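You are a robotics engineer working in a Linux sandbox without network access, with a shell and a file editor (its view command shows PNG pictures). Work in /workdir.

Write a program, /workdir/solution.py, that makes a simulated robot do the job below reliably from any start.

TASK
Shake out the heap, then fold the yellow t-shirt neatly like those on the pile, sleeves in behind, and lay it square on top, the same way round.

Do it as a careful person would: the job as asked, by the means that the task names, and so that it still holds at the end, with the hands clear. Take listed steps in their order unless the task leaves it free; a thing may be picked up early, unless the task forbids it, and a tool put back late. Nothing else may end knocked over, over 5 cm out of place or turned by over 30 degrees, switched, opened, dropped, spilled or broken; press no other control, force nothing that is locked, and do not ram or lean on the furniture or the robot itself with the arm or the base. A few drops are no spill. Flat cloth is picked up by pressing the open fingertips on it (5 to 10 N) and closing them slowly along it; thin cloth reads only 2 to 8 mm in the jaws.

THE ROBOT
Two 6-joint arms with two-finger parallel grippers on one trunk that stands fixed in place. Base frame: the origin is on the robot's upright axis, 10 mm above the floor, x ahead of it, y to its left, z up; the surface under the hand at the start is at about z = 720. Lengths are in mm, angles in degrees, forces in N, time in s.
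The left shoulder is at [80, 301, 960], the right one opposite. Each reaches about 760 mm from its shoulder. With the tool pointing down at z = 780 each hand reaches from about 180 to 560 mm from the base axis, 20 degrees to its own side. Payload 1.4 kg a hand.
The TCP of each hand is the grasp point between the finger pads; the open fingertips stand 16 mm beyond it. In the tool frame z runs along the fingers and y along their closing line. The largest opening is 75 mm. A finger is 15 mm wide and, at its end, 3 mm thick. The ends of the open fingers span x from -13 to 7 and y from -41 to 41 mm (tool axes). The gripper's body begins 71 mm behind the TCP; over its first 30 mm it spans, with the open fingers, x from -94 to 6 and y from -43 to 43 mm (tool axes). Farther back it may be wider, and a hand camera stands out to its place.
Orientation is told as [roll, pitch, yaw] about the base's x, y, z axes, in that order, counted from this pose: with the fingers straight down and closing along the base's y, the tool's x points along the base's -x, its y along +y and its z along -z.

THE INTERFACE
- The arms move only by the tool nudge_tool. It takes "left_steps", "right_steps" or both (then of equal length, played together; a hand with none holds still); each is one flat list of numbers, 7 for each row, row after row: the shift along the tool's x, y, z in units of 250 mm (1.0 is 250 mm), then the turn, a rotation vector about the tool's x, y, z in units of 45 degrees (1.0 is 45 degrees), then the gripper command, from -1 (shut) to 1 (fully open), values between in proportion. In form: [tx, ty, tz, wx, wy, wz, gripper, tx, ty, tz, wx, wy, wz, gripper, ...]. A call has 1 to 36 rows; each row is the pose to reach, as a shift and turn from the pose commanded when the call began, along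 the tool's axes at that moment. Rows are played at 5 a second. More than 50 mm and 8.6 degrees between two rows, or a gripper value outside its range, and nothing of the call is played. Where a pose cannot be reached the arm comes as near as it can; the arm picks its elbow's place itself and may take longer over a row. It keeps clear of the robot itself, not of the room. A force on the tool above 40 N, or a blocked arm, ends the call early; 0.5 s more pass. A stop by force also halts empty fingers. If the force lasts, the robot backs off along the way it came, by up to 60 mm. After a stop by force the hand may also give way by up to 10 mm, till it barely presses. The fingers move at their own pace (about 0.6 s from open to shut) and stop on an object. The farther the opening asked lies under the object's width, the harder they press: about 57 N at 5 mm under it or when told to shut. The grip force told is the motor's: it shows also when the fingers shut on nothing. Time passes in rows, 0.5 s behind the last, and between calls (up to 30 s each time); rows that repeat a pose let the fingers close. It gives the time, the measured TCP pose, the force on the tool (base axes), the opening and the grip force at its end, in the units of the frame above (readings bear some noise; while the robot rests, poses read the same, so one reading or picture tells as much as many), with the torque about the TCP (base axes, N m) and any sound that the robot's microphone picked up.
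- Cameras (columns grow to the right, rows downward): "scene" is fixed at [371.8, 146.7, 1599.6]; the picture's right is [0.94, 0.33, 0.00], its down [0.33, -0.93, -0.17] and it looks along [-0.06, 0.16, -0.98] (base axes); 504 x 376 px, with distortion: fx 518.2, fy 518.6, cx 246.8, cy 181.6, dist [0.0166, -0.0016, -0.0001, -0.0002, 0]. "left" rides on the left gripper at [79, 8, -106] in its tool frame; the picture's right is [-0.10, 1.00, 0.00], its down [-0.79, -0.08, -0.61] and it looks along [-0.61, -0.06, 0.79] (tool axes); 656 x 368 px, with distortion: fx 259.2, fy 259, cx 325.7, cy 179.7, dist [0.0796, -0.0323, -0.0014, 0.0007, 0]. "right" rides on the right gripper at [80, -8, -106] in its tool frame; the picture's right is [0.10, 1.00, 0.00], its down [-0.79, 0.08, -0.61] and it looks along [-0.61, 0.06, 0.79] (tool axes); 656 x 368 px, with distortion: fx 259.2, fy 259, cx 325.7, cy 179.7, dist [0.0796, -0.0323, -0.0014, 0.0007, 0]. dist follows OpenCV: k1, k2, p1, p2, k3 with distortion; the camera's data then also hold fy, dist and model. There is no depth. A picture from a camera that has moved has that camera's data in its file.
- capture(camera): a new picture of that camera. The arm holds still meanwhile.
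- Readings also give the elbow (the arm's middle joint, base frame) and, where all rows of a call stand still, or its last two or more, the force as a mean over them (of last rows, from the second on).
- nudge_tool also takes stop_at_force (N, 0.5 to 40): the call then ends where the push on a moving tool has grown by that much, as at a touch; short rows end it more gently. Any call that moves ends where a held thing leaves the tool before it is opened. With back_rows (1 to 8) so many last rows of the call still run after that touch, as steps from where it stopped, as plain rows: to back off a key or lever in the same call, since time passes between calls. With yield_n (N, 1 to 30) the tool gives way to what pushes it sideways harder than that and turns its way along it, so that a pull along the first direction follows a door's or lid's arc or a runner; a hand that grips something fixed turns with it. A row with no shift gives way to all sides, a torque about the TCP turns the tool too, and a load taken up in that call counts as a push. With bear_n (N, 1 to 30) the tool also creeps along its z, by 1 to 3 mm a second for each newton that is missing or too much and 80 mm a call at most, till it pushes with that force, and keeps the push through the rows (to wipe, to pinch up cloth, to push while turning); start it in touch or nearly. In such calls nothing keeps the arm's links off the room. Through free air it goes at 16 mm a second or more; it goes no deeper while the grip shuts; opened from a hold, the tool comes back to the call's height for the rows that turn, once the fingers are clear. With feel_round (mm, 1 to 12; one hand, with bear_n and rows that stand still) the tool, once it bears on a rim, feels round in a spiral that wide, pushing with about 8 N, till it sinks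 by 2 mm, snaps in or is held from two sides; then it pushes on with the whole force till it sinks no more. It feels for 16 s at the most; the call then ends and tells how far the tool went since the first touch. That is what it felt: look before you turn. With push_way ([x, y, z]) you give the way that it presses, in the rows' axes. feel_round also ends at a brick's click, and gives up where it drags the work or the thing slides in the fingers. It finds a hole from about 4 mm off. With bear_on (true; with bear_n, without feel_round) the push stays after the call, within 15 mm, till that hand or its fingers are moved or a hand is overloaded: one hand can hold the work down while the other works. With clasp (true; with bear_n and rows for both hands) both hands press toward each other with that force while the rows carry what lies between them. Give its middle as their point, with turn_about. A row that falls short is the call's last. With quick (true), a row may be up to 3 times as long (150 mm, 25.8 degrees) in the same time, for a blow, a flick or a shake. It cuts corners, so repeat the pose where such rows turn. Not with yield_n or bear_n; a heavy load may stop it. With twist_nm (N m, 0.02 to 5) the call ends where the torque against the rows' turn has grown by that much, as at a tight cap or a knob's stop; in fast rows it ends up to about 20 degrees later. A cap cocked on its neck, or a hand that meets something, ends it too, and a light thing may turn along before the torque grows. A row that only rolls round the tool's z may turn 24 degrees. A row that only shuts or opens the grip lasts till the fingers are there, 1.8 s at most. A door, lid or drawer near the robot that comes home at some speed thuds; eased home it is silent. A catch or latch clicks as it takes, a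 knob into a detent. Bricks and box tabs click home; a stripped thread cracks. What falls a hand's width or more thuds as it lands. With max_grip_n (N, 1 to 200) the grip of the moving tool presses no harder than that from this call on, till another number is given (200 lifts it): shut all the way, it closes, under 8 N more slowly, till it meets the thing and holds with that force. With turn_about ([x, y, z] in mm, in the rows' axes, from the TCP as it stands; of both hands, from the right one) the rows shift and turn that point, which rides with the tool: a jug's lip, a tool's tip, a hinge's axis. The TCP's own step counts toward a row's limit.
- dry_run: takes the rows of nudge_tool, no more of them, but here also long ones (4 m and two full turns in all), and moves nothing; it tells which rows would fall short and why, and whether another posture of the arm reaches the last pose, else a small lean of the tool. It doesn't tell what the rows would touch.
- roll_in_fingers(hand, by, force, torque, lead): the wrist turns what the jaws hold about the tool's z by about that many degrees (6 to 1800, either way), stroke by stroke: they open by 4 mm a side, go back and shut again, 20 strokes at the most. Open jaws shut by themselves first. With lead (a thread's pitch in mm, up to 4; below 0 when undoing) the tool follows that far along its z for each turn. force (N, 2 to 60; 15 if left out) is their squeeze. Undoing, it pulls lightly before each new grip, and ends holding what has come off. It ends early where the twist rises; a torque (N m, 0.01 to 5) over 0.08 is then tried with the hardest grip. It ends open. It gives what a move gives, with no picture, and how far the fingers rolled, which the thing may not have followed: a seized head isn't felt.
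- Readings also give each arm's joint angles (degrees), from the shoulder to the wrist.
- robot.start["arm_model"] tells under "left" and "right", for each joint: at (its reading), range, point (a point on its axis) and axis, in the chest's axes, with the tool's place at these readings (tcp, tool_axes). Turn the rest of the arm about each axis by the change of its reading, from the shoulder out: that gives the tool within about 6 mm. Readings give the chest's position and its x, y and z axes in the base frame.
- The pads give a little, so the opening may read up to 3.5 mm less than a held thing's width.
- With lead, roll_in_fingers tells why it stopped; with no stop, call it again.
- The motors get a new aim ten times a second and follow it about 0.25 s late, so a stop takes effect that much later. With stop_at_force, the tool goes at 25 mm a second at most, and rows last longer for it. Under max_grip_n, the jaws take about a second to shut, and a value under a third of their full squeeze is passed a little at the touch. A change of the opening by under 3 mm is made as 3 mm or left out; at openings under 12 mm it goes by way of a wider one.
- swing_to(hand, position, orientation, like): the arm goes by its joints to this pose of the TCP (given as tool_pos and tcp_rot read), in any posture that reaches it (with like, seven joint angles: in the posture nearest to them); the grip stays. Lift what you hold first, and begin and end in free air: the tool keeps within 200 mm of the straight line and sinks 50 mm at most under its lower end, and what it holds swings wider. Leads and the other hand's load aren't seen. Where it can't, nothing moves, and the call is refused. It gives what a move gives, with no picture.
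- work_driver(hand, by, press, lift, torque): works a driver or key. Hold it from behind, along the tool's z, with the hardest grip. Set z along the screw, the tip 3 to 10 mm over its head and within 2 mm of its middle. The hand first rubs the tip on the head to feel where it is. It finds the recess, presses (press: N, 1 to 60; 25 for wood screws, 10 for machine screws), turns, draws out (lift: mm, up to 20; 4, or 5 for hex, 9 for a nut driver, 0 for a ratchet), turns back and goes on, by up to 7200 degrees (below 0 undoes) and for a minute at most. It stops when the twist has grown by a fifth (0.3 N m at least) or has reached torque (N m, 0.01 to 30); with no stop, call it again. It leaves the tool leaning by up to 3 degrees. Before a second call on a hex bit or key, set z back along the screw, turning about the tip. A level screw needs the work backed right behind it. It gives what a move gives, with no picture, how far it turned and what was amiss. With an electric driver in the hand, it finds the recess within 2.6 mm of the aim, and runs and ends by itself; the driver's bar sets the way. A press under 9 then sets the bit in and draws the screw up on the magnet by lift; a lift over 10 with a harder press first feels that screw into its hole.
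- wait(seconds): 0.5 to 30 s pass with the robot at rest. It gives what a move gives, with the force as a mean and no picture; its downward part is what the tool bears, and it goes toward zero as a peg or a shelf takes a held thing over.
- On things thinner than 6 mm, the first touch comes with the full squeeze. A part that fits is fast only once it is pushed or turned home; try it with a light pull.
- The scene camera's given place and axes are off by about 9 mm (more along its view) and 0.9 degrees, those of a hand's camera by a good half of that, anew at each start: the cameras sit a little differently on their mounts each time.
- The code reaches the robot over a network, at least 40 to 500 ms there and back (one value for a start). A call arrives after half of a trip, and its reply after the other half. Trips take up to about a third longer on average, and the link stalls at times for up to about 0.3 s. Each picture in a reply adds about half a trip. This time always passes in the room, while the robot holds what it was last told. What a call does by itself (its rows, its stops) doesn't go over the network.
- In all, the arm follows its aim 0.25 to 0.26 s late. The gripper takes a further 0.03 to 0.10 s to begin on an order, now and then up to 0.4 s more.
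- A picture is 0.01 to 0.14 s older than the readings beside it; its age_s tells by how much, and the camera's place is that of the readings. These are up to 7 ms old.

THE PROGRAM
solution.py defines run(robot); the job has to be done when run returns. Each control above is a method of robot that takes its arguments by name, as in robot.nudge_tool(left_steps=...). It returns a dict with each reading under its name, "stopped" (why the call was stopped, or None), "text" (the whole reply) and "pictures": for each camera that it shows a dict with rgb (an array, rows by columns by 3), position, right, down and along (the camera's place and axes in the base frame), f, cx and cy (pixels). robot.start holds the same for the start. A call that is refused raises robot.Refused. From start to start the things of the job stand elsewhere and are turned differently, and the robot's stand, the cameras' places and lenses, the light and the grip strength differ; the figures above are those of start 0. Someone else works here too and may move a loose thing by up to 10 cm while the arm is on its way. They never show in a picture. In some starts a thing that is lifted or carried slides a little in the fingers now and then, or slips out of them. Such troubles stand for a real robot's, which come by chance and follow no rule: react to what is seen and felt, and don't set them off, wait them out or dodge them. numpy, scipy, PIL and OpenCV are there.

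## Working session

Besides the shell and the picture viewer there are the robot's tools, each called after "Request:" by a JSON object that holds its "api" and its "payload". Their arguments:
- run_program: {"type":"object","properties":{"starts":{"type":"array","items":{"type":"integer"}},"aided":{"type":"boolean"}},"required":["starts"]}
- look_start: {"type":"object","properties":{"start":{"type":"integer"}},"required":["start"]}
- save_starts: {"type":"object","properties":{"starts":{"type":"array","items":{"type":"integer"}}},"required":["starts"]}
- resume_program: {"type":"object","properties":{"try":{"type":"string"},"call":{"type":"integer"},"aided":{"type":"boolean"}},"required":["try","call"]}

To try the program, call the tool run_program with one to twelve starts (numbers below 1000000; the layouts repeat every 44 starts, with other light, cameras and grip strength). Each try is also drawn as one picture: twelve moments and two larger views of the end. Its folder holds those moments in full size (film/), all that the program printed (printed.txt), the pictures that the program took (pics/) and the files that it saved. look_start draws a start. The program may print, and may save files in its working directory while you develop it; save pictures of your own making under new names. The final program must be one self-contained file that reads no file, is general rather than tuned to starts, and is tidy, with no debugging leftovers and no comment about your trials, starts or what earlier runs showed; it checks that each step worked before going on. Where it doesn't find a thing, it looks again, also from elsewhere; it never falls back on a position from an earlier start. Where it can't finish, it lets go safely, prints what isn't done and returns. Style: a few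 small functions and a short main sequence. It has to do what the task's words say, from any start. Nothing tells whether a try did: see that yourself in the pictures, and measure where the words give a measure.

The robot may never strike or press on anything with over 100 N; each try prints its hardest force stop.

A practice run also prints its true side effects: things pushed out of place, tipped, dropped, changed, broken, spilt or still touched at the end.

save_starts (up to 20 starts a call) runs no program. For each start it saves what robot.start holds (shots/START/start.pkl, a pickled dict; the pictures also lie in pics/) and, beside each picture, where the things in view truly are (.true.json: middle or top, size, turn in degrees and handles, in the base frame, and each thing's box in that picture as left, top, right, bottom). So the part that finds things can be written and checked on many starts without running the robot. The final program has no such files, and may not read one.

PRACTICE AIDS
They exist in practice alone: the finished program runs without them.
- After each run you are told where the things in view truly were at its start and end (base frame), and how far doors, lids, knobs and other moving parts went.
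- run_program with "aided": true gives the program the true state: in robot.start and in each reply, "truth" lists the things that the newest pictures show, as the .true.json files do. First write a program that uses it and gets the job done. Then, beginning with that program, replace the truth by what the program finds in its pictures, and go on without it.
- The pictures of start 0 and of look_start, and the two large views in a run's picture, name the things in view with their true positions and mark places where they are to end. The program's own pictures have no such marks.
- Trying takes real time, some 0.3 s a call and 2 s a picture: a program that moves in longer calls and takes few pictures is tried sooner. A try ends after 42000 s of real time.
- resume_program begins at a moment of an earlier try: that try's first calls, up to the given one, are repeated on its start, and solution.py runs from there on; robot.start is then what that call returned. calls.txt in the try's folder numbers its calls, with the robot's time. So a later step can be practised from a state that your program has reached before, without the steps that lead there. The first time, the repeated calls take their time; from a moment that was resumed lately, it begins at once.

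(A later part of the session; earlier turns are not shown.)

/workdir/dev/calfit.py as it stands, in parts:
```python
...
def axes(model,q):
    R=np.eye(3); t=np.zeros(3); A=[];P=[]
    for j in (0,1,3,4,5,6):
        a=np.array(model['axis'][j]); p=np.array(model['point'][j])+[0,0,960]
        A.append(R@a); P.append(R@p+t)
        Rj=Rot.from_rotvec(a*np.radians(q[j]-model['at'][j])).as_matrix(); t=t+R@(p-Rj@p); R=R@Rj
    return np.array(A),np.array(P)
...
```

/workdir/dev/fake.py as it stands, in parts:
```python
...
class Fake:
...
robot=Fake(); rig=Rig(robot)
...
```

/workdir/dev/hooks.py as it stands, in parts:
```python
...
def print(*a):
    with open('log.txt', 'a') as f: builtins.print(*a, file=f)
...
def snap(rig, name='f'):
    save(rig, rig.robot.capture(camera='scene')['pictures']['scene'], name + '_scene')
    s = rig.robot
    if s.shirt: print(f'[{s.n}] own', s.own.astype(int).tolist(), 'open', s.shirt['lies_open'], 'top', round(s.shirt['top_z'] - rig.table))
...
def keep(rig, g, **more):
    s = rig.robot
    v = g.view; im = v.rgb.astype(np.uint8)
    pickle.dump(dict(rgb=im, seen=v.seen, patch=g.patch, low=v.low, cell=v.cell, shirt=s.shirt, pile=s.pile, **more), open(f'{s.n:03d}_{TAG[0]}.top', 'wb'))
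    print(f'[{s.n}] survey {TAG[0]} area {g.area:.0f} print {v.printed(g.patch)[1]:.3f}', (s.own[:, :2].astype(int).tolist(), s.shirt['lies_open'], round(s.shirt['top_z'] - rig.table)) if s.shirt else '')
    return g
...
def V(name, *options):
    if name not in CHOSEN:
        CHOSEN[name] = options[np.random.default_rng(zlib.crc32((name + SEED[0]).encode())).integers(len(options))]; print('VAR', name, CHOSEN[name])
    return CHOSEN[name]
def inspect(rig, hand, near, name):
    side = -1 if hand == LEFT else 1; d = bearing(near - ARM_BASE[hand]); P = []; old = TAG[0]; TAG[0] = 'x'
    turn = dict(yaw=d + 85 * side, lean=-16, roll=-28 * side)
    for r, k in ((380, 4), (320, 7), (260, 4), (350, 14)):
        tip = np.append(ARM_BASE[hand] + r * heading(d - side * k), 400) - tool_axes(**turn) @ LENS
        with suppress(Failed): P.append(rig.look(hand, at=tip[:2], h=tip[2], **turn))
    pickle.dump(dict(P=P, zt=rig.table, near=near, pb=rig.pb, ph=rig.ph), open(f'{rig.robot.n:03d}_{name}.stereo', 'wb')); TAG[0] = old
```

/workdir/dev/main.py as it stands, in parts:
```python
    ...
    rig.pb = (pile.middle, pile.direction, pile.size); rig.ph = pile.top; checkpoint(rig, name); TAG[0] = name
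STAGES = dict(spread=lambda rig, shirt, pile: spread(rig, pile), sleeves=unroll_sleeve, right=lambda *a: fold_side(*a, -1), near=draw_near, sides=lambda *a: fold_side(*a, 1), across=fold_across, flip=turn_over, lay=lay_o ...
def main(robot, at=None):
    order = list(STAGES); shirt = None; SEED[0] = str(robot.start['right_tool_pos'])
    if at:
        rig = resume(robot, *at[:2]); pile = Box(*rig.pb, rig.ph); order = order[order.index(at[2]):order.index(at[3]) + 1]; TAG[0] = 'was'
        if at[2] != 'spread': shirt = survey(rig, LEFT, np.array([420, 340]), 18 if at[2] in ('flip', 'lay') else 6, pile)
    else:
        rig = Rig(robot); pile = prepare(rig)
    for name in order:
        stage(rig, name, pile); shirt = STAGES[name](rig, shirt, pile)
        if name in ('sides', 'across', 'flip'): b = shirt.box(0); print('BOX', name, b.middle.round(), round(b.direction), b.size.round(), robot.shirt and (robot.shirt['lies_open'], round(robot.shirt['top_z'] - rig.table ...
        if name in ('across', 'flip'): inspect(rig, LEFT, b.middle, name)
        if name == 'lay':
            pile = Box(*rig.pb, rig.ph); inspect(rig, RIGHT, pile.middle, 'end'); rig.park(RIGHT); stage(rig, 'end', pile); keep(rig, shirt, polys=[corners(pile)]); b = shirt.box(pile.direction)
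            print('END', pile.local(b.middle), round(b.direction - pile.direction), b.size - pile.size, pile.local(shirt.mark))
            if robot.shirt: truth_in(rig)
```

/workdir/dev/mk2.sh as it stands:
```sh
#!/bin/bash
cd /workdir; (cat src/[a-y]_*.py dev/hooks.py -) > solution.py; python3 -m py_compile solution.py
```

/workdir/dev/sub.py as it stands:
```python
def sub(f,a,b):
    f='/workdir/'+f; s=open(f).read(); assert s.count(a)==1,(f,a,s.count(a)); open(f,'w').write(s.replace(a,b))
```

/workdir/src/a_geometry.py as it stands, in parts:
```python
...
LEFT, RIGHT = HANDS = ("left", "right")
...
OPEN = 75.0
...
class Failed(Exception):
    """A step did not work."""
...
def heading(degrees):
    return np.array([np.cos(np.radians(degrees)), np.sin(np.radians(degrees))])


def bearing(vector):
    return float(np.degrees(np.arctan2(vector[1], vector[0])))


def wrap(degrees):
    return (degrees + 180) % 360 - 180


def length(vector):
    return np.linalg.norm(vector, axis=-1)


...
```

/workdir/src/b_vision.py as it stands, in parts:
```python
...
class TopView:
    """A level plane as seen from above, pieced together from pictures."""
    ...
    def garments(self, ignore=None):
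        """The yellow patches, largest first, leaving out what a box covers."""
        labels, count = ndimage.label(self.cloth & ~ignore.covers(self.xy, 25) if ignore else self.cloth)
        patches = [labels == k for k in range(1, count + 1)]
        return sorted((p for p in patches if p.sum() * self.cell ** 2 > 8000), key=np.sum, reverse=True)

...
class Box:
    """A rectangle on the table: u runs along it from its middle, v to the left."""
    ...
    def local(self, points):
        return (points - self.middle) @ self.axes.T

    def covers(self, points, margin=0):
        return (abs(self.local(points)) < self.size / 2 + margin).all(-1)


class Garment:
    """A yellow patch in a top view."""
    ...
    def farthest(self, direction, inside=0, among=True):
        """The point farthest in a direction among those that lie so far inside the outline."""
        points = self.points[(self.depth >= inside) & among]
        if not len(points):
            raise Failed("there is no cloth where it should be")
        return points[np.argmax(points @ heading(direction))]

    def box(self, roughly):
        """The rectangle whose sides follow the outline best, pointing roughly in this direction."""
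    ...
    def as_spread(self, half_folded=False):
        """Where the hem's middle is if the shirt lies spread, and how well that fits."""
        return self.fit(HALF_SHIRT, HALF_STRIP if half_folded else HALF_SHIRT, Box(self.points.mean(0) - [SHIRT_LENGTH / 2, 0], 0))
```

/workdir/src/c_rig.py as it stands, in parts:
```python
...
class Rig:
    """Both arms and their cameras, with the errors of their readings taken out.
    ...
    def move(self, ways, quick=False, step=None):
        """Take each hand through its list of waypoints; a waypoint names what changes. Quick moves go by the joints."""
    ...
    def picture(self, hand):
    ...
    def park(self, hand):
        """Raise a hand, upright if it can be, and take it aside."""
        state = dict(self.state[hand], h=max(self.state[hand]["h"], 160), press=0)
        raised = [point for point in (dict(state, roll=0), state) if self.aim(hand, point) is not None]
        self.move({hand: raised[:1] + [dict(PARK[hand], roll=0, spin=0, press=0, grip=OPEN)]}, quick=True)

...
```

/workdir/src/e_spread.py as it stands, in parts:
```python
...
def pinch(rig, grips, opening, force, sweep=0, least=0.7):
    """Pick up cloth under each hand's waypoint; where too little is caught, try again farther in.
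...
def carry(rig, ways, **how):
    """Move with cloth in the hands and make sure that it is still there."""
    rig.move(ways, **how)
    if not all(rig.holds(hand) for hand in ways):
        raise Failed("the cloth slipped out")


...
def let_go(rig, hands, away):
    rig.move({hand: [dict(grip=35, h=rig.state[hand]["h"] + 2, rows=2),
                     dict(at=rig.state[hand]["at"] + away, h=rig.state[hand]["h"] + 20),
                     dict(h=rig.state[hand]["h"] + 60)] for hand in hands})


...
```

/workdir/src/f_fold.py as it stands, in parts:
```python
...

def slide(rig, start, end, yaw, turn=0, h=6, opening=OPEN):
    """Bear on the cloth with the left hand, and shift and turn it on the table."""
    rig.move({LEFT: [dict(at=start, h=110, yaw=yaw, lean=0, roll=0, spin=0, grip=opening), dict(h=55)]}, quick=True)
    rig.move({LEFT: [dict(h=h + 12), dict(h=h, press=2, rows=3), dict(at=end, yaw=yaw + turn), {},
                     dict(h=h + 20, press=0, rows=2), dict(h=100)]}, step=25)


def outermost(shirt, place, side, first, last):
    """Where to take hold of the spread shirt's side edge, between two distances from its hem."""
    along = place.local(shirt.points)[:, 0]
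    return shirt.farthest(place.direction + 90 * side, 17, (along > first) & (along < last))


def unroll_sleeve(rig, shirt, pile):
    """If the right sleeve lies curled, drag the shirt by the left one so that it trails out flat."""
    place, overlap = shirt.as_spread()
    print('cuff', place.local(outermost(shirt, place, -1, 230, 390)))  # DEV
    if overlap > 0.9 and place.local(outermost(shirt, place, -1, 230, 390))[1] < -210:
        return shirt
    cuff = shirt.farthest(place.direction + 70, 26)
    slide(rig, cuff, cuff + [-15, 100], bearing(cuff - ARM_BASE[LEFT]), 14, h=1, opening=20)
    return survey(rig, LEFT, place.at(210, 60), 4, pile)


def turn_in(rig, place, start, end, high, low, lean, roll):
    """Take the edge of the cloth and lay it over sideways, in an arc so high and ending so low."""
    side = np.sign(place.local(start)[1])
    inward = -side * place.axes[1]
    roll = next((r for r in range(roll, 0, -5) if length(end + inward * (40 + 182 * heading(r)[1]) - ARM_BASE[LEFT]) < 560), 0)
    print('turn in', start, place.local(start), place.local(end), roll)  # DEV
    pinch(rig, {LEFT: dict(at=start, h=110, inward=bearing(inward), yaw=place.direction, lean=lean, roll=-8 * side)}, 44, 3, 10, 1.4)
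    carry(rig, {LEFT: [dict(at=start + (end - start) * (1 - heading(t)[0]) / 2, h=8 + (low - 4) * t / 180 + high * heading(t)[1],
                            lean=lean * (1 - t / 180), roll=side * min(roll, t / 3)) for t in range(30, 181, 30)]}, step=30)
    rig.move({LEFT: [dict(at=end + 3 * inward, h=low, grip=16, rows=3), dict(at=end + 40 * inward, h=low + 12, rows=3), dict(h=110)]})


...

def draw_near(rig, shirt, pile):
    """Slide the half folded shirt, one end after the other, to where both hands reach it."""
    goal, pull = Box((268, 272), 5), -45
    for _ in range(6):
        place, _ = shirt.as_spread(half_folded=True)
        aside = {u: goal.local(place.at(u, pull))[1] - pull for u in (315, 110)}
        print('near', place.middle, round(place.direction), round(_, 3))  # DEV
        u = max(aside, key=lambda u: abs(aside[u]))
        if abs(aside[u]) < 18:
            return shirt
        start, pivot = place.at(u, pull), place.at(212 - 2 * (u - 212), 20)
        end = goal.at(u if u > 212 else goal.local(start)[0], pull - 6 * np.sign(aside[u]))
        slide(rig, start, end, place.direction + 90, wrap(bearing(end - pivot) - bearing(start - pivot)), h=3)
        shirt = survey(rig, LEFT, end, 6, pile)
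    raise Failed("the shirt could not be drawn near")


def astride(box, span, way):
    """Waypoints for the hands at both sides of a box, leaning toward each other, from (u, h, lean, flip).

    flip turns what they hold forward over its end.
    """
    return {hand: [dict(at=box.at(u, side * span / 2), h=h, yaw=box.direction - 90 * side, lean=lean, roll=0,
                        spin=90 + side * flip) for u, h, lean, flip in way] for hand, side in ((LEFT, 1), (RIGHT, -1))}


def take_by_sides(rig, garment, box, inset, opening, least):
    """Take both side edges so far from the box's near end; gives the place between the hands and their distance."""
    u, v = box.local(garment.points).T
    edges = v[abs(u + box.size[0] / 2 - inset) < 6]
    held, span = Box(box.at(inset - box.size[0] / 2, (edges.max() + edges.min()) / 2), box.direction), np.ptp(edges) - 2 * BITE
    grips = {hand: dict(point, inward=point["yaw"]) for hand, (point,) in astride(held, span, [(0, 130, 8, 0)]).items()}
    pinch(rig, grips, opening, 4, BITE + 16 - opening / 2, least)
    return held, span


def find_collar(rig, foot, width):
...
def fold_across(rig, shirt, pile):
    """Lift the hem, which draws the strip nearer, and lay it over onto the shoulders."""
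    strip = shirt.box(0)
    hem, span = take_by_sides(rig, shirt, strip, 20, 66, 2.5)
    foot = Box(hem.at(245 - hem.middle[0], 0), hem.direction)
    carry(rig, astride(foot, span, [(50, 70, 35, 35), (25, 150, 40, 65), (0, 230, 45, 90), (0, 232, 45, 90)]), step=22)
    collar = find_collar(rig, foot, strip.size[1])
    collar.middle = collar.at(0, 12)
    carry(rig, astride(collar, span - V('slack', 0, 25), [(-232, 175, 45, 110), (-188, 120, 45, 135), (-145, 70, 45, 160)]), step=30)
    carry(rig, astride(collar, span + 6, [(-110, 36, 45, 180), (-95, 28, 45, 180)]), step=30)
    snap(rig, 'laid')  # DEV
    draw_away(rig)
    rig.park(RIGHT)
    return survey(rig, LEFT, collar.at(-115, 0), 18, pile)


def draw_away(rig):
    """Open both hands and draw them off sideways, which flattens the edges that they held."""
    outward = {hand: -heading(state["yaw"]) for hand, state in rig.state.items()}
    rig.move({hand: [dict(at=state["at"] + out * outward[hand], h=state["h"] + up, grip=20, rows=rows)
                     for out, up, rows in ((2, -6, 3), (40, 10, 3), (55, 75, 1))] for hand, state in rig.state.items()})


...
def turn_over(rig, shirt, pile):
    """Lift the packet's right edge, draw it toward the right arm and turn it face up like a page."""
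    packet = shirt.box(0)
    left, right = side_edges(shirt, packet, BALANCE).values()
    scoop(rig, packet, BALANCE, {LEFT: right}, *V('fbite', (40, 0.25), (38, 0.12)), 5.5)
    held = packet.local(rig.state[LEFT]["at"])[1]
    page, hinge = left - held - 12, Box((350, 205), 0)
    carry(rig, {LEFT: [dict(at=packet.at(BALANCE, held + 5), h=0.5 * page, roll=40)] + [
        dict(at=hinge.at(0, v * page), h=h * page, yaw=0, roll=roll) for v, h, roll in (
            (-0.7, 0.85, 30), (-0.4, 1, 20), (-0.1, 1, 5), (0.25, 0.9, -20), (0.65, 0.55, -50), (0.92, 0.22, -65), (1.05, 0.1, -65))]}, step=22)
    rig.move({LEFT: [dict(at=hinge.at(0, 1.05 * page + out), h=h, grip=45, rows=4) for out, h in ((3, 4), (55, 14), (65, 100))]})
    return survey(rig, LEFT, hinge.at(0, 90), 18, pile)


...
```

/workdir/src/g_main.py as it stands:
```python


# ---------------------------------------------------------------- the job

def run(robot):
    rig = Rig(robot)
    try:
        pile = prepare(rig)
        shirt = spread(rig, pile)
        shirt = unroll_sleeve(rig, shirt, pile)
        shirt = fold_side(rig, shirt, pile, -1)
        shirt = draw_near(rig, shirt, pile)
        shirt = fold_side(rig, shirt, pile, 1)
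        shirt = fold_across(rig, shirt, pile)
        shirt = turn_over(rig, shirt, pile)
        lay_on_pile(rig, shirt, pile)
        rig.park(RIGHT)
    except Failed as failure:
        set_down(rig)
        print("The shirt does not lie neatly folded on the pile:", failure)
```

View /workdir/view/a.png

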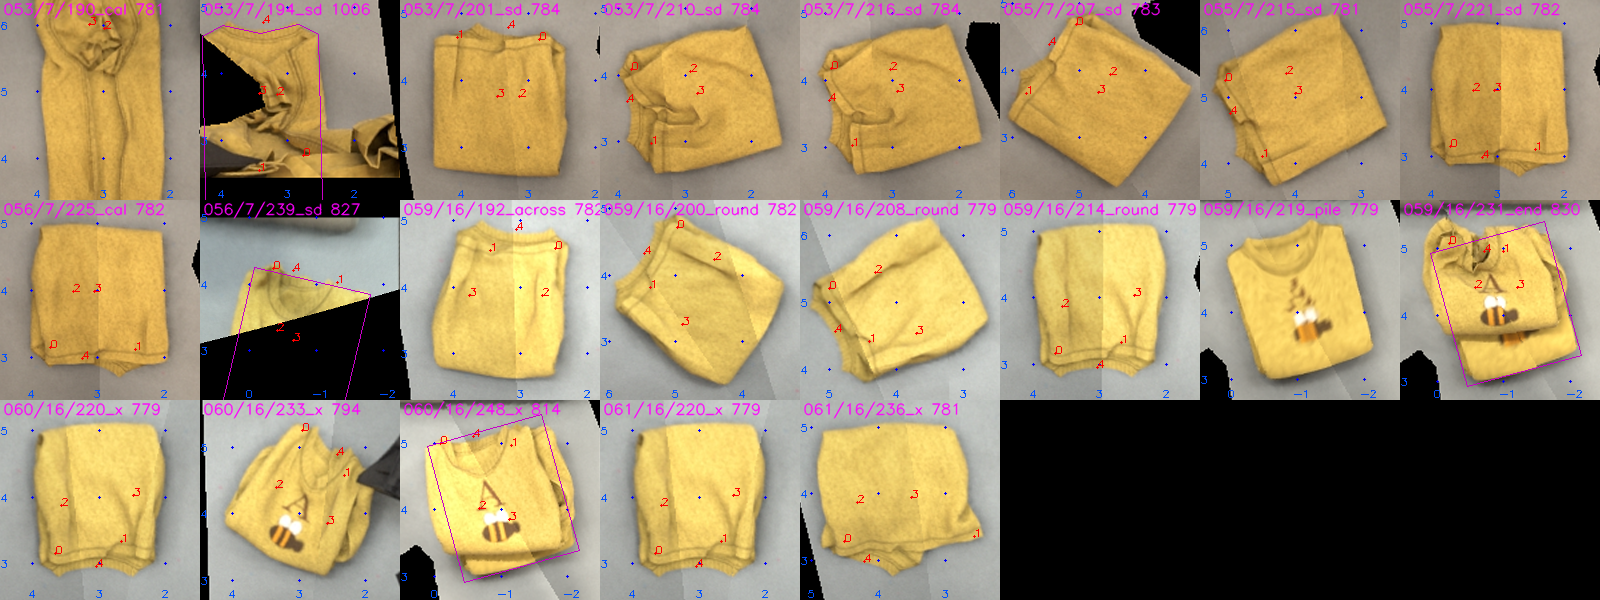

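```bash
cd /workdir && cp -r src src083 && python3 - <<'E'
import sys,re; sys.path.insert(0,'dev')
from sub import sub
F='src/f_fold.py'
def rep(a,b,new):
    s=open(F).read(); i=s.index(a); j=s.index(b,i); open(F,'w').write(s[:i]+new+s[j:])
rep('def slide','def outermost','''def swing(rig, start, end, pivot, direction):
    """Bear on the cloth with the left hand and slide that spot round a pivot, which trails after it."""
    first, last = start - pivot, end - pivot
    way, turn, tail = [(start, 0)], 0, pivot
    for t in np.linspace(0, 1, 9)[1:]:
        at = pivot + (length(first) * (1 - t) + length(last) * t) * heading(bearing(first) + t * wrap(bearing(last) - bearing(first)))
        tail = at - length(first) * heading(bearing(at - tail))
        way.append((at, wrap(bearing(at - tail) - bearing(first))))
    yaw = wrap(2 * direction + 140 + way[-1][1]) / 2 + 20 - way[-1][1] / 2
    rig.move({LEFT: [dict(at=start, h=110, yaw=yaw, lean=0, roll=0, spin=0, grip=OPEN), dict(h=55)]}, quick=True)
    rig.move({LEFT: [dict(h=15), dict(h=3, press=2, rows=3), *[dict(at=at, yaw=yaw + turn) for at, turn in way[1:]], {},
                     dict(h=23, press=0, rows=2), dict(h=100)]}, step=28)


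''')
rep('def unroll_sleeve','def turn_in','''def free_sleeves(rig, shirt, pile):
    """Lift a sleeve that lies curled by its root, and set it down so that it trails outward."""
    place, _ = shirt.as_spread()
    for side in (-1, 1):
        u, v = place.local(outermost(shirt, place, side, 230, 390))
        print('cuff', round(u), round(v))  # DEV
        if abs(v) < 208:
            root, inward = place.at(315, side * min(abs(v) - 45, 135)), -side * place.axes[1]
            pinch(rig, {LEFT: dict(at=root, h=110, inward=bearing(inward), yaw=place.direction, lean=18)}, 24, 2.5)
            carry(rig, {LEFT: [dict(at=root - 5 * inward, h=110), {}, dict(at=root + 55 * inward, h=22)]}, step=30)
            let_go(rig, [LEFT], (0, 0))
            shirt = survey(rig, LEFT, place.at(210, 0), 4, pile)
    return shirt


''')
rep('def draw_near','def astride','''def draw_near(rig, shirt, pile):
    """Slide the half folded shirt, one end after the other, to where both hands reach it."""
    goal, pull = Box((268, 284), 0), -45
    for _ in range(6):
        place, _ = shirt.as_spread(half_folded=True)
        aside = {u: goal.local(place.at(u, pull))[1] - pull for u in (315, 110)}
        print('near', place.middle, round(place.direction), round(_, 3))  # DEV
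        u = max(aside, key=lambda u: abs(aside[u]))
        if abs(aside[u]) < 18:
            return shirt
        start = place.at(u, pull)
        end = goal.at(u if u > 212 else goal.local(start)[0], pull - 6 * np.sign(aside[u]))
        swing(rig, start, end, place.at(212 - 2 * (u - 212), 20), place.direction)
        shirt = survey(rig, LEFT, end, 6, pile)
    raise Failed("the shirt could not be drawn near")


def turn_round(rig, shirt, pile):
    """Swing the strip by one end and the other until its collar points toward the robot."""
    strip, goal = shirt.box(0), Box((462, 292), 182)
    plan = [(100, (480, 590)), (-100, (560, 370)), (100, (365, 300))]
    for _ in range(8):
        aside = {u: goal.local(strip.at(u, 0))[1] for u in (100, -100)}
        u = max(aside, key=lambda u: abs(aside[u]))
        if not plan and abs(aside[u]) < 16:
            return shirt
        u, end = plan.pop(0) if plan else (u, goal.at(u, -6 * np.sign(aside[u])))
        pivot = strip.at(-1.5 * u, 0)
        swing(rig, strip.at(u, 0), np.array(end), pivot, strip.direction)
        shirt = survey(rig, LEFT, np.array(end), 8, pile)
        strip = shirt.box(bearing(np.sign(u) * (end - pivot)))
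        print('turned', strip.middle, round(strip.direction), strip.size)  # DEV
    raise Failed("the shirt could not be turned round")


''')
sub(F,'''{hand: dict(point, inward=point["yaw"]) for hand, (point,) in astride(held, span, [(0, 130, 8, 0)]).items()}''','''{hand: dict(point, inward=point["yaw"], lean=10 if hand == LEFT else 23)
             for hand, (point,) in astride(held, span, [(0, 130, 0, 0)]).items()}''')
rep("    carry(rig, astride(collar, span - V","    snap(rig, 'laid')",'''    carry(rig, astride(foot, span, [(0, 150, 45, 110), (5, 85, 45, 150), (30, 52, 45, 180)]), step=30)
    snap(rig, 'roll')  # DEV
    carry(rig, astride(collar, span + 4, [(-115, 46, 45, 180), (-92, 32, 45, 180)]), step=25)
''')
sub(F,'''def draw_away(rig):''','''def fold_by_shoulders(rig, shirt, pile):
    """Lift the shoulders, which draws the strip nearer, and roll them over onto the hem."""
    strip = shirt.box(0)
    held, span = take_by_sides(rig, shirt, strip, 36, 66, 2.5)
    foot = Box(held.at(245 - held.middle[0], 0), held.direction)
    carry(rig, astride(foot, span, [(40, 70, 35, 35), (20, 150, 40, 65), (0, 262, 45, 90), (0, 264, 45, 90)]), step=22)
    view = TopView([rig.picture(LEFT)], rig.table + 8, foot.middle - [0, 170], foot.middle + [400, 170])
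    part = Garment(view, view.garments()[0]); keep(rig, part)
    end = foot.local(part.farthest(foot.direction, 10, abs(foot.local(part.points)[:, 1]) < 60))[0] + 10
    print('hem end', end)
    carry(rig, astride(foot, span, [(0, 160, 45, 110), (15, 95, 45, 150), (50, 60, 45, 180)]), step=30)
    snap(rig, 'roll')  # DEV
    carry(rig, astride(foot, span + 4, [(end - 10, 46, 45, 180), (end + 20, 24, 45, 180)]), step=25)
    snap(rig, 'laid')  # DEV
    draw_away(rig)
    rig.park(RIGHT)
    return survey(rig, LEFT, foot.at(100, 0), 18, pile)


def draw_away(rig):''')
sub(F,"*V('fbite', (40, 0.25), (38, 0.12))","38, 0.2")
sub(F,'''    page, hinge = left - held - 12, Box((350, 205), 0)''','''    page, hinge = left - held + V('page', 0, 12), Box((350, 195), 0)''')
sub('dev/main.py','sleeves=unroll_sleeve','sleeves=free_sleeves')
sub('dev/main.py','''    for name in order:
''','''    if V('route', 'X', 'Y') == 'Y': STAGES.update(across=turn_round, flip=fold_by_shoulders)
    for name in order:
''')
sub('src/g_main.py','unroll_sleeve','free_sleeves')
sub('dev/hooks.py','((380, 4), (320, 7), (260, 4), (350, 14))','((380, -5), (320, -2), (260, -6), (350, 8), (330, -14))')
E
cat >> dev/fake.py <<'E'
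E
sed -i 's/^robot=Fake(); rig=Rig(robot)/hands=snap=checkpoint=keep=lambda *a,**k:0\nV=lambda n,*o:o[-1]\nrobot=Fake(); rig=Rig(robot)\ndef rect(box):\n    v=TopView([],730); return Garment(v,box.covers(v.xy))/' dev/fake.py
python3 dev/fake.py <<'E'
pile=Box((350,-80),0,(212,179),42)
survey=lambda *a,**k:None
for c,d,w in (((465,292),3,135),((460,280),10,135),((480,305),-3,135)):
    robot.verbose=0; rig.park(RIGHT); rig.park(LEFT); robot.verbose=1
    find_collar=lambda rig,foot,w: Box(foot.at(245,0),foot.direction)
    fold_across(rig,rect(Box(c,d,(420,w))),pile); print()
robot.verbose=1
swing(rig,np.array([561,308.]),np.array([480,590.]),np.array([314,270.]),5)
swing(rig,np.array([420,400.]),np.array([560,370.]),np.array([495,640.]),72)
swing(rig,np.array([480,550.]),np.array([365,300.]),np.array([580,325.]),115)
E
dev/mk2.sh < dev/main.py
```

```text
rows 12 gap 79@11 camh 169 camx 191 l [271. 334. 796.] lean -0..10 r [282. 227. 803.] lean 1..16
rows 18 gap 60@17 camh 84 camx 191 l [272. 324. 758.] lean -1..-0 r [282. 238. 757.] lean 1..2
rows 21 gap 61@0 camh 126 camx 197 l [241. 326. 983.] lean -44..-1 r [248. 229. 978.] lean 1..45
rows 19 gap 75@8 camh 138 camx 198 l [275. 331. 796.] lean -45..-13 r [275. 232. 793.] lean 0..45
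rows 7 gap 78@0 camh 117 camx 220 l [397. 351. 778.] lean -22..-16 r [396. 249. 773.] lean 0..0
rows 8 gap 83@0 camh 117 camx 317 l [394. 406. 859.] lean -22..-17 r [400. 194. 855.] lean -0..0
rows 10 gap 197@0 camh 253 camx 999 r [ 284. -480.  987.] lean 0..19

rows 12 gap 75@10 camh 164 camx 181 l [262. 299. 796.] lean -0..10 r [287. 191. 803.] lean 5..16
rows 19 gap 32@14 camh 82 camx 181 l [265. 283. 758.] lean -2..-0 r [285. 202. 757.] lean 4..6
rows 18 gap 51@0 camh 126 camx 197 l [237. 290. 983.] lean -45..-0 r [255. 190. 978.] lean 5..45
rows 18 gap 75@8 camh 138 camx 207 l [270. 296. 798.] lean -45..-20 r [281. 197. 793.] lean 0..45
rows 8 gap 80@0 camh 112 camx 232 l [387. 331. 779.] lean -28..-23 r [400. 228. 772.] lean 0..0
rows 8 gap 86@0 camh 113 camx 331 l [378. 386. 859.] lean -28..-22 r [410. 174. 855.] lean -0..0
rows 10 gap 199@0 camh 253 camx 999 r [ 284. -480.  987.] lean -0..18

rows 12 gap 73@10 camh 170 camx 213 l [291. 368. 796.] lean -0..10 r [291. 258. 803.] lean 0..16
rows 17 gap 62@16 camh 83 camx 210 l [290. 357. 758.] lean -1..0 r [292. 269. 757.] lean 0..1
rows 19 gap 64@0 camh 129 camx 214 l [246. 362. 982.] lean -40..-1 r [242. 265. 978.] lean 2..45
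rows 19 gap 73@11 camh 136 camx 172 l [281. 366. 795.] lean -43..-7 r [271. 265. 793.] lean -0..45
rows 8 gap 79@0 camh 114 camx 203 l [404. 373. 777.] lean -17..-9 r [393. 268. 773.] lean -0..0
rows 8 gap 85@0 camh 119 camx 306 l [407. 428. 858.] lean -16..-12 r [390. 214. 855.] lean -0..-0
rows 10 gap 199@0 camh 253 camx 999 r [ 284. -480.  987.] lean -0..19

rows 12 gap 524@10 camh 177 camx 389 l [561. 311. 801.] lean -31..1
rows 27 gap 527@0 camh 110 camx 470 l [475. 592. 847.] lean -0..9
rows 3 gap 537@1 camh 177 camx 342 l [417. 401. 801.] lean 0..4
rows 19 gap 549@0 camh 114 camx 340 l [555. 369. 847.] lean -1..8
rows 3 gap 616@0 camh 174 camx 439 l [477. 548. 801.] lean 2..6
rows 27 gap 499@26 camh 118 camx 334 l [365. 297. 846.] lean -1..1
```

```bash
cd /workdir && ls src dev && wc -l src/*.py solution.py
```

```text
dev:
balls.npy
cal2.py
cal3.py
caldata.pkl
calfit.py
chain.py
colfit.py
face.py
fake.py
film.py
grid.py
hooks.py
l2.sh
last.sh
lib.py
main.py
mk.sh
mk2.sh
mont.py
nth.py
seq.py
show.py
show.sh
src.py
stereo.py
sub.py
sum.sh
tops.py
tp.py
truth.py
tv.py
vis.py

src:
a_geometry.py
b_vision.py
c_rig.py
d_calibrate.py
e_spread.py
f_fold.py
g_main.py
   123 src/a_geometry.py
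   134 src/b_vision.py
   147 src/c_rig.py
   147 src/d_calibrate.py
   166 src/e_spread.py
   235 src/f_fold.py
    20 src/g_main.py
  1072 solution.py
  2044 total
```

```bash
cd /workdir && cat dev/main.py dev/mk2.sh dev/hooks.py
```

```text
def stage(rig, name, pile):
    rig.pb = (pile.middle, pile.direction, pile.size); rig.ph = pile.top; checkpoint(rig, name); TAG[0] = name
STAGES = dict(spread=lambda rig, shirt, pile: spread(rig, pile), sleeves=free_sleeves, right=lambda *a: fold_side(*a, -1), near=draw_near, sides=lambda *a: fold_side(*a, 1), across=fold_across, flip=turn_over, lay=lay_on_pile)
def main(robot, at=None):
    order = list(STAGES); shirt = None; SEED[0] = str(robot.start['right_tool_pos'])
    if at:
        rig = resume(robot, *at[:2]); pile = Box(*rig.pb, rig.ph); order = order[order.index(at[2]):order.index(at[3]) + 1]; TAG[0] = 'was'
        if at[2] != 'spread': shirt = survey(rig, LEFT, np.array([420, 340]), 18 if at[2] in ('flip', 'lay') else 6, pile)
    else:
        rig = Rig(robot); pile = prepare(rig)
    if V('route', 'X', 'Y') == 'Y': STAGES.update(across=turn_round, flip=fold_by_shoulders)
    for name in order:
        stage(rig, name, pile); shirt = STAGES[name](rig, shirt, pile)
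        if name in ('sides', 'across', 'flip'): b = shirt.box(0); print('BOX', name, b.middle.round(), round(b.direction), b.size.round(), robot.shirt and (robot.shirt['lies_open'], round(robot.shirt['top_z'] - rig.table)))
        if name in ('across', 'flip'): inspect(rig, LEFT, b.middle, name)
        if name == 'lay':
            pile = Box(*rig.pb, rig.ph); inspect(rig, RIGHT, pile.middle, 'end'); rig.park(RIGHT); stage(rig, 'end', pile); keep(rig, shirt, polys=[corners(pile)]); b = shirt.box(pile.direction)
            print('END', pile.local(b.middle), round(b.direction - pile.direction), b.size - pile.size, pile.local(shirt.mark))
            if robot.shirt: truth_in(rig)
#!/bin/bash
cd /workdir; (cat src/[a-y]_*.py dev/hooks.py -) > solution.py; python3 -m py_compile solution.py

# ======== DEV HOOKS
import builtins, json, pickle, time, traceback, glob
np.set_printoptions(suppress=True, precision=1, linewidth=200)
def print(*a):
    with open('log.txt', 'a') as f: builtins.print(*a, file=f)
class Spy:
    def __init__(s, robot, n=0):
        s.r = robot; s.start = robot.start; s.Refused = robot.Refused; s.n = n; s.t0 = time.time(); s.shirt = None; s.pile = None; s.rig = None; s.t = 0
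    def __getattr__(s, name):
        def call(**kw):
            s.n += 1
            r = getattr(s.r, name)(**kw)
            for t in r.get('truth', []):
                if name == 'capture' and t['name'] == 'yellow t-shirt': s.shirt = t; s.own = np.array(t['own_corners'] + [t['neck']])
                if t['name'].startswith('folded') and (s.pile is None or t['centre'][2] >= s.pile['centre'][2] - 5): s.pile = t
            if name == 'nudge_tool' and s.rig:
                rig = s.rig; rig.reading = r; o = f"[{s.n} t={r['time_s']:.0f} w={time.time()-s.t0:.0f}]"
                for a in HANDS:
                    if a + '_steps' in kw:
                        p, R = rig.true_pose(a)
                        o += f" {a[0].upper()} {(p-[0,0,rig.table]).round().astype(int)} l{np.degrees(np.arctan2(-R[2,0],-R[2,2])):.0f} e{(rig.read_pose(a)[0]-rig.command[a][0]).round().astype(int)} g{r[a+'_gripper_width']}"
                print(o, r['stopped'] or '', *[l for l in r['text'].split('\n') if 'out of reach' in l or 'sound' in l])
            return r
        return call
_look = Rig.picture
def save(rig, p, name):
    s = rig.robot; f = f'{s.n:03d}_{name}'
    cv2.imwrite(f + '.png', p['rgb'][:, :, ::-1])
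    d = {k: v for k, v in p.items() if k not in ('rgb', 'free')}
    if 'place' in p: d.update(position=p['place'], right=p['axes'][:, 0], down=p['axes'][:, 1], along=p['axes'][:, 2]); pickle.dump(dict(p, zt=rig.table, shirt=s.shirt, pile=s.pile), open(f + '.pkl', 'wb'))
    json.dump({**{k: (v.tolist() if isinstance(v, np.ndarray) else v) for k, v in d.items()}, 'shirt': s.shirt, 'zt': float(rig.table)}, open(f + '.json', 'w'))
def look(self, hand, **where):
    p = _look(self, hand, **where); save(self, p, TAG[0] + '_' + hand); return p
Rig.picture = look
TAG = ['cal']
def snap(rig, name='f'):
    save(rig, rig.robot.capture(camera='scene')['pictures']['scene'], name + '_scene')
    s = rig.robot
    if s.shirt: print(f'[{s.n}] own', s.own.astype(int).tolist(), 'open', s.shirt['lies_open'], 'top', round(s.shirt['top_z'] - rig.table))
def checkpoint(rig, name):
    s = rig.robot; pickle.dump({k: v for k, v in vars(rig).items() if k != 'robot'}, open(f'rig{s.n}.pk', 'wb')); print('CHECKPOINT', name, s.n)
def resume(robot, run, n):
    rig = Rig.__new__(Rig); vars(rig).update(pickle.load(open(f'/workdir/runs/{run}/rig{n}.pk', 'rb'))); rig.robot = robot; robot.n = n; robot.rig = rig; [v.setdefault('spin', 0) for v in rig.state.values()]; return rig
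_init = Rig.__init__
def init(self, robot): robot.rig = self; _init(self, robot)
Rig.__init__ = init
def run(robot):
    try: main(Spy(robot))
    except Exception: print(traceback.format_exc()); builtins.print('CRASH')
_survey = survey
def survey(rig, hand, near, height, ignore=None):
    return keep(rig, _survey(rig, hand, near, height, ignore))
def keep(rig, g, **more):
    s = rig.robot
    v = g.view; im = v.rgb.astype(np.uint8)
    pickle.dump(dict(rgb=im, seen=v.seen, patch=g.patch, low=v.low, cell=v.cell, shirt=s.shirt, pile=s.pile, **more), open(f'{s.n:03d}_{TAG[0]}.top', 'wb'))
    print(f'[{s.n}] survey {TAG[0]} area {g.area:.0f} print {v.printed(g.patch)[1]:.3f}', (s.own[:, :2].astype(int).tolist(), s.shirt['lies_open'], round(s.shirt['top_z'] - rig.table)) if s.shirt else '')
    return g
def hands(rig, which=HANDS):
    for a in which: im = rig.robot.capture(camera=a)['pictures'][a]['rgb'][70:270, 200:460, ::-1]; cv2.imwrite(f'{rig.robot.n:03d}_{a[0]}.hand.png', im)
def corners(b): return [b.at(i * b.size[0] / 2, j * b.size[1] / 2) for i, j in ((-1, -1), (-1, 1), (1, 1), (1, -1))]
def variant(first):
    import os
    return max(int(d[:3]) for d in os.listdir('/workdir/runs') if os.path.exists(f'/workdir/runs/{d}/film.png')) + 1 - first
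def truth_in(rig):
    s, p = rig.robot.shirt, rig.robot.pile; b = Box(p['centre'][:2], p['yaw'] + 90)
    print('TRUE corners', b.local(np.array(s['corners'])[:, :2]).astype(int).tolist(), 'own', np.c_[b.local(rig.robot.own[:, :2]), rig.robot.own[:, 2] - p['foot_top_z'][1]].astype(int).tolist(), 'top', s['top_z'] - p['foot_top_z'][1], s['lies_open'])
import zlib
CHOSEN = {}; SEED = ['']
def V(name, *options):
    if name not in CHOSEN:
        CHOSEN[name] = options[np.random.default_rng(zlib.crc32((name + SEED[0]).encode())).integers(len(options))]; print('VAR', name, CHOSEN[name])
    return CHOSEN[name]
def inspect(rig, hand, near, name):
    side = -1 if hand == LEFT else 1; d = bearing(near - ARM_BASE[hand]); P = []; old = TAG[0]; TAG[0] = 'x'
    turn = dict(yaw=d + 85 * side, lean=-16, roll=-28 * side)
    for r, k in ((380, -5), (320, -2), (260, -6), (350, 8), (330, -14)):
        tip = np.append(ARM_BASE[hand] + r * heading(d - side * k), 400) - tool_axes(**turn) @ LENS
        with suppress(Failed): P.append(rig.look(hand, at=tip[:2], h=tip[2], **turn))
    pickle.dump(dict(P=P, zt=rig.table, near=near, pb=rig.pb, ph=rig.ph), open(f'{rig.robot.n:03d}_{name}.stereo', 'wb')); TAG[0] = old
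```

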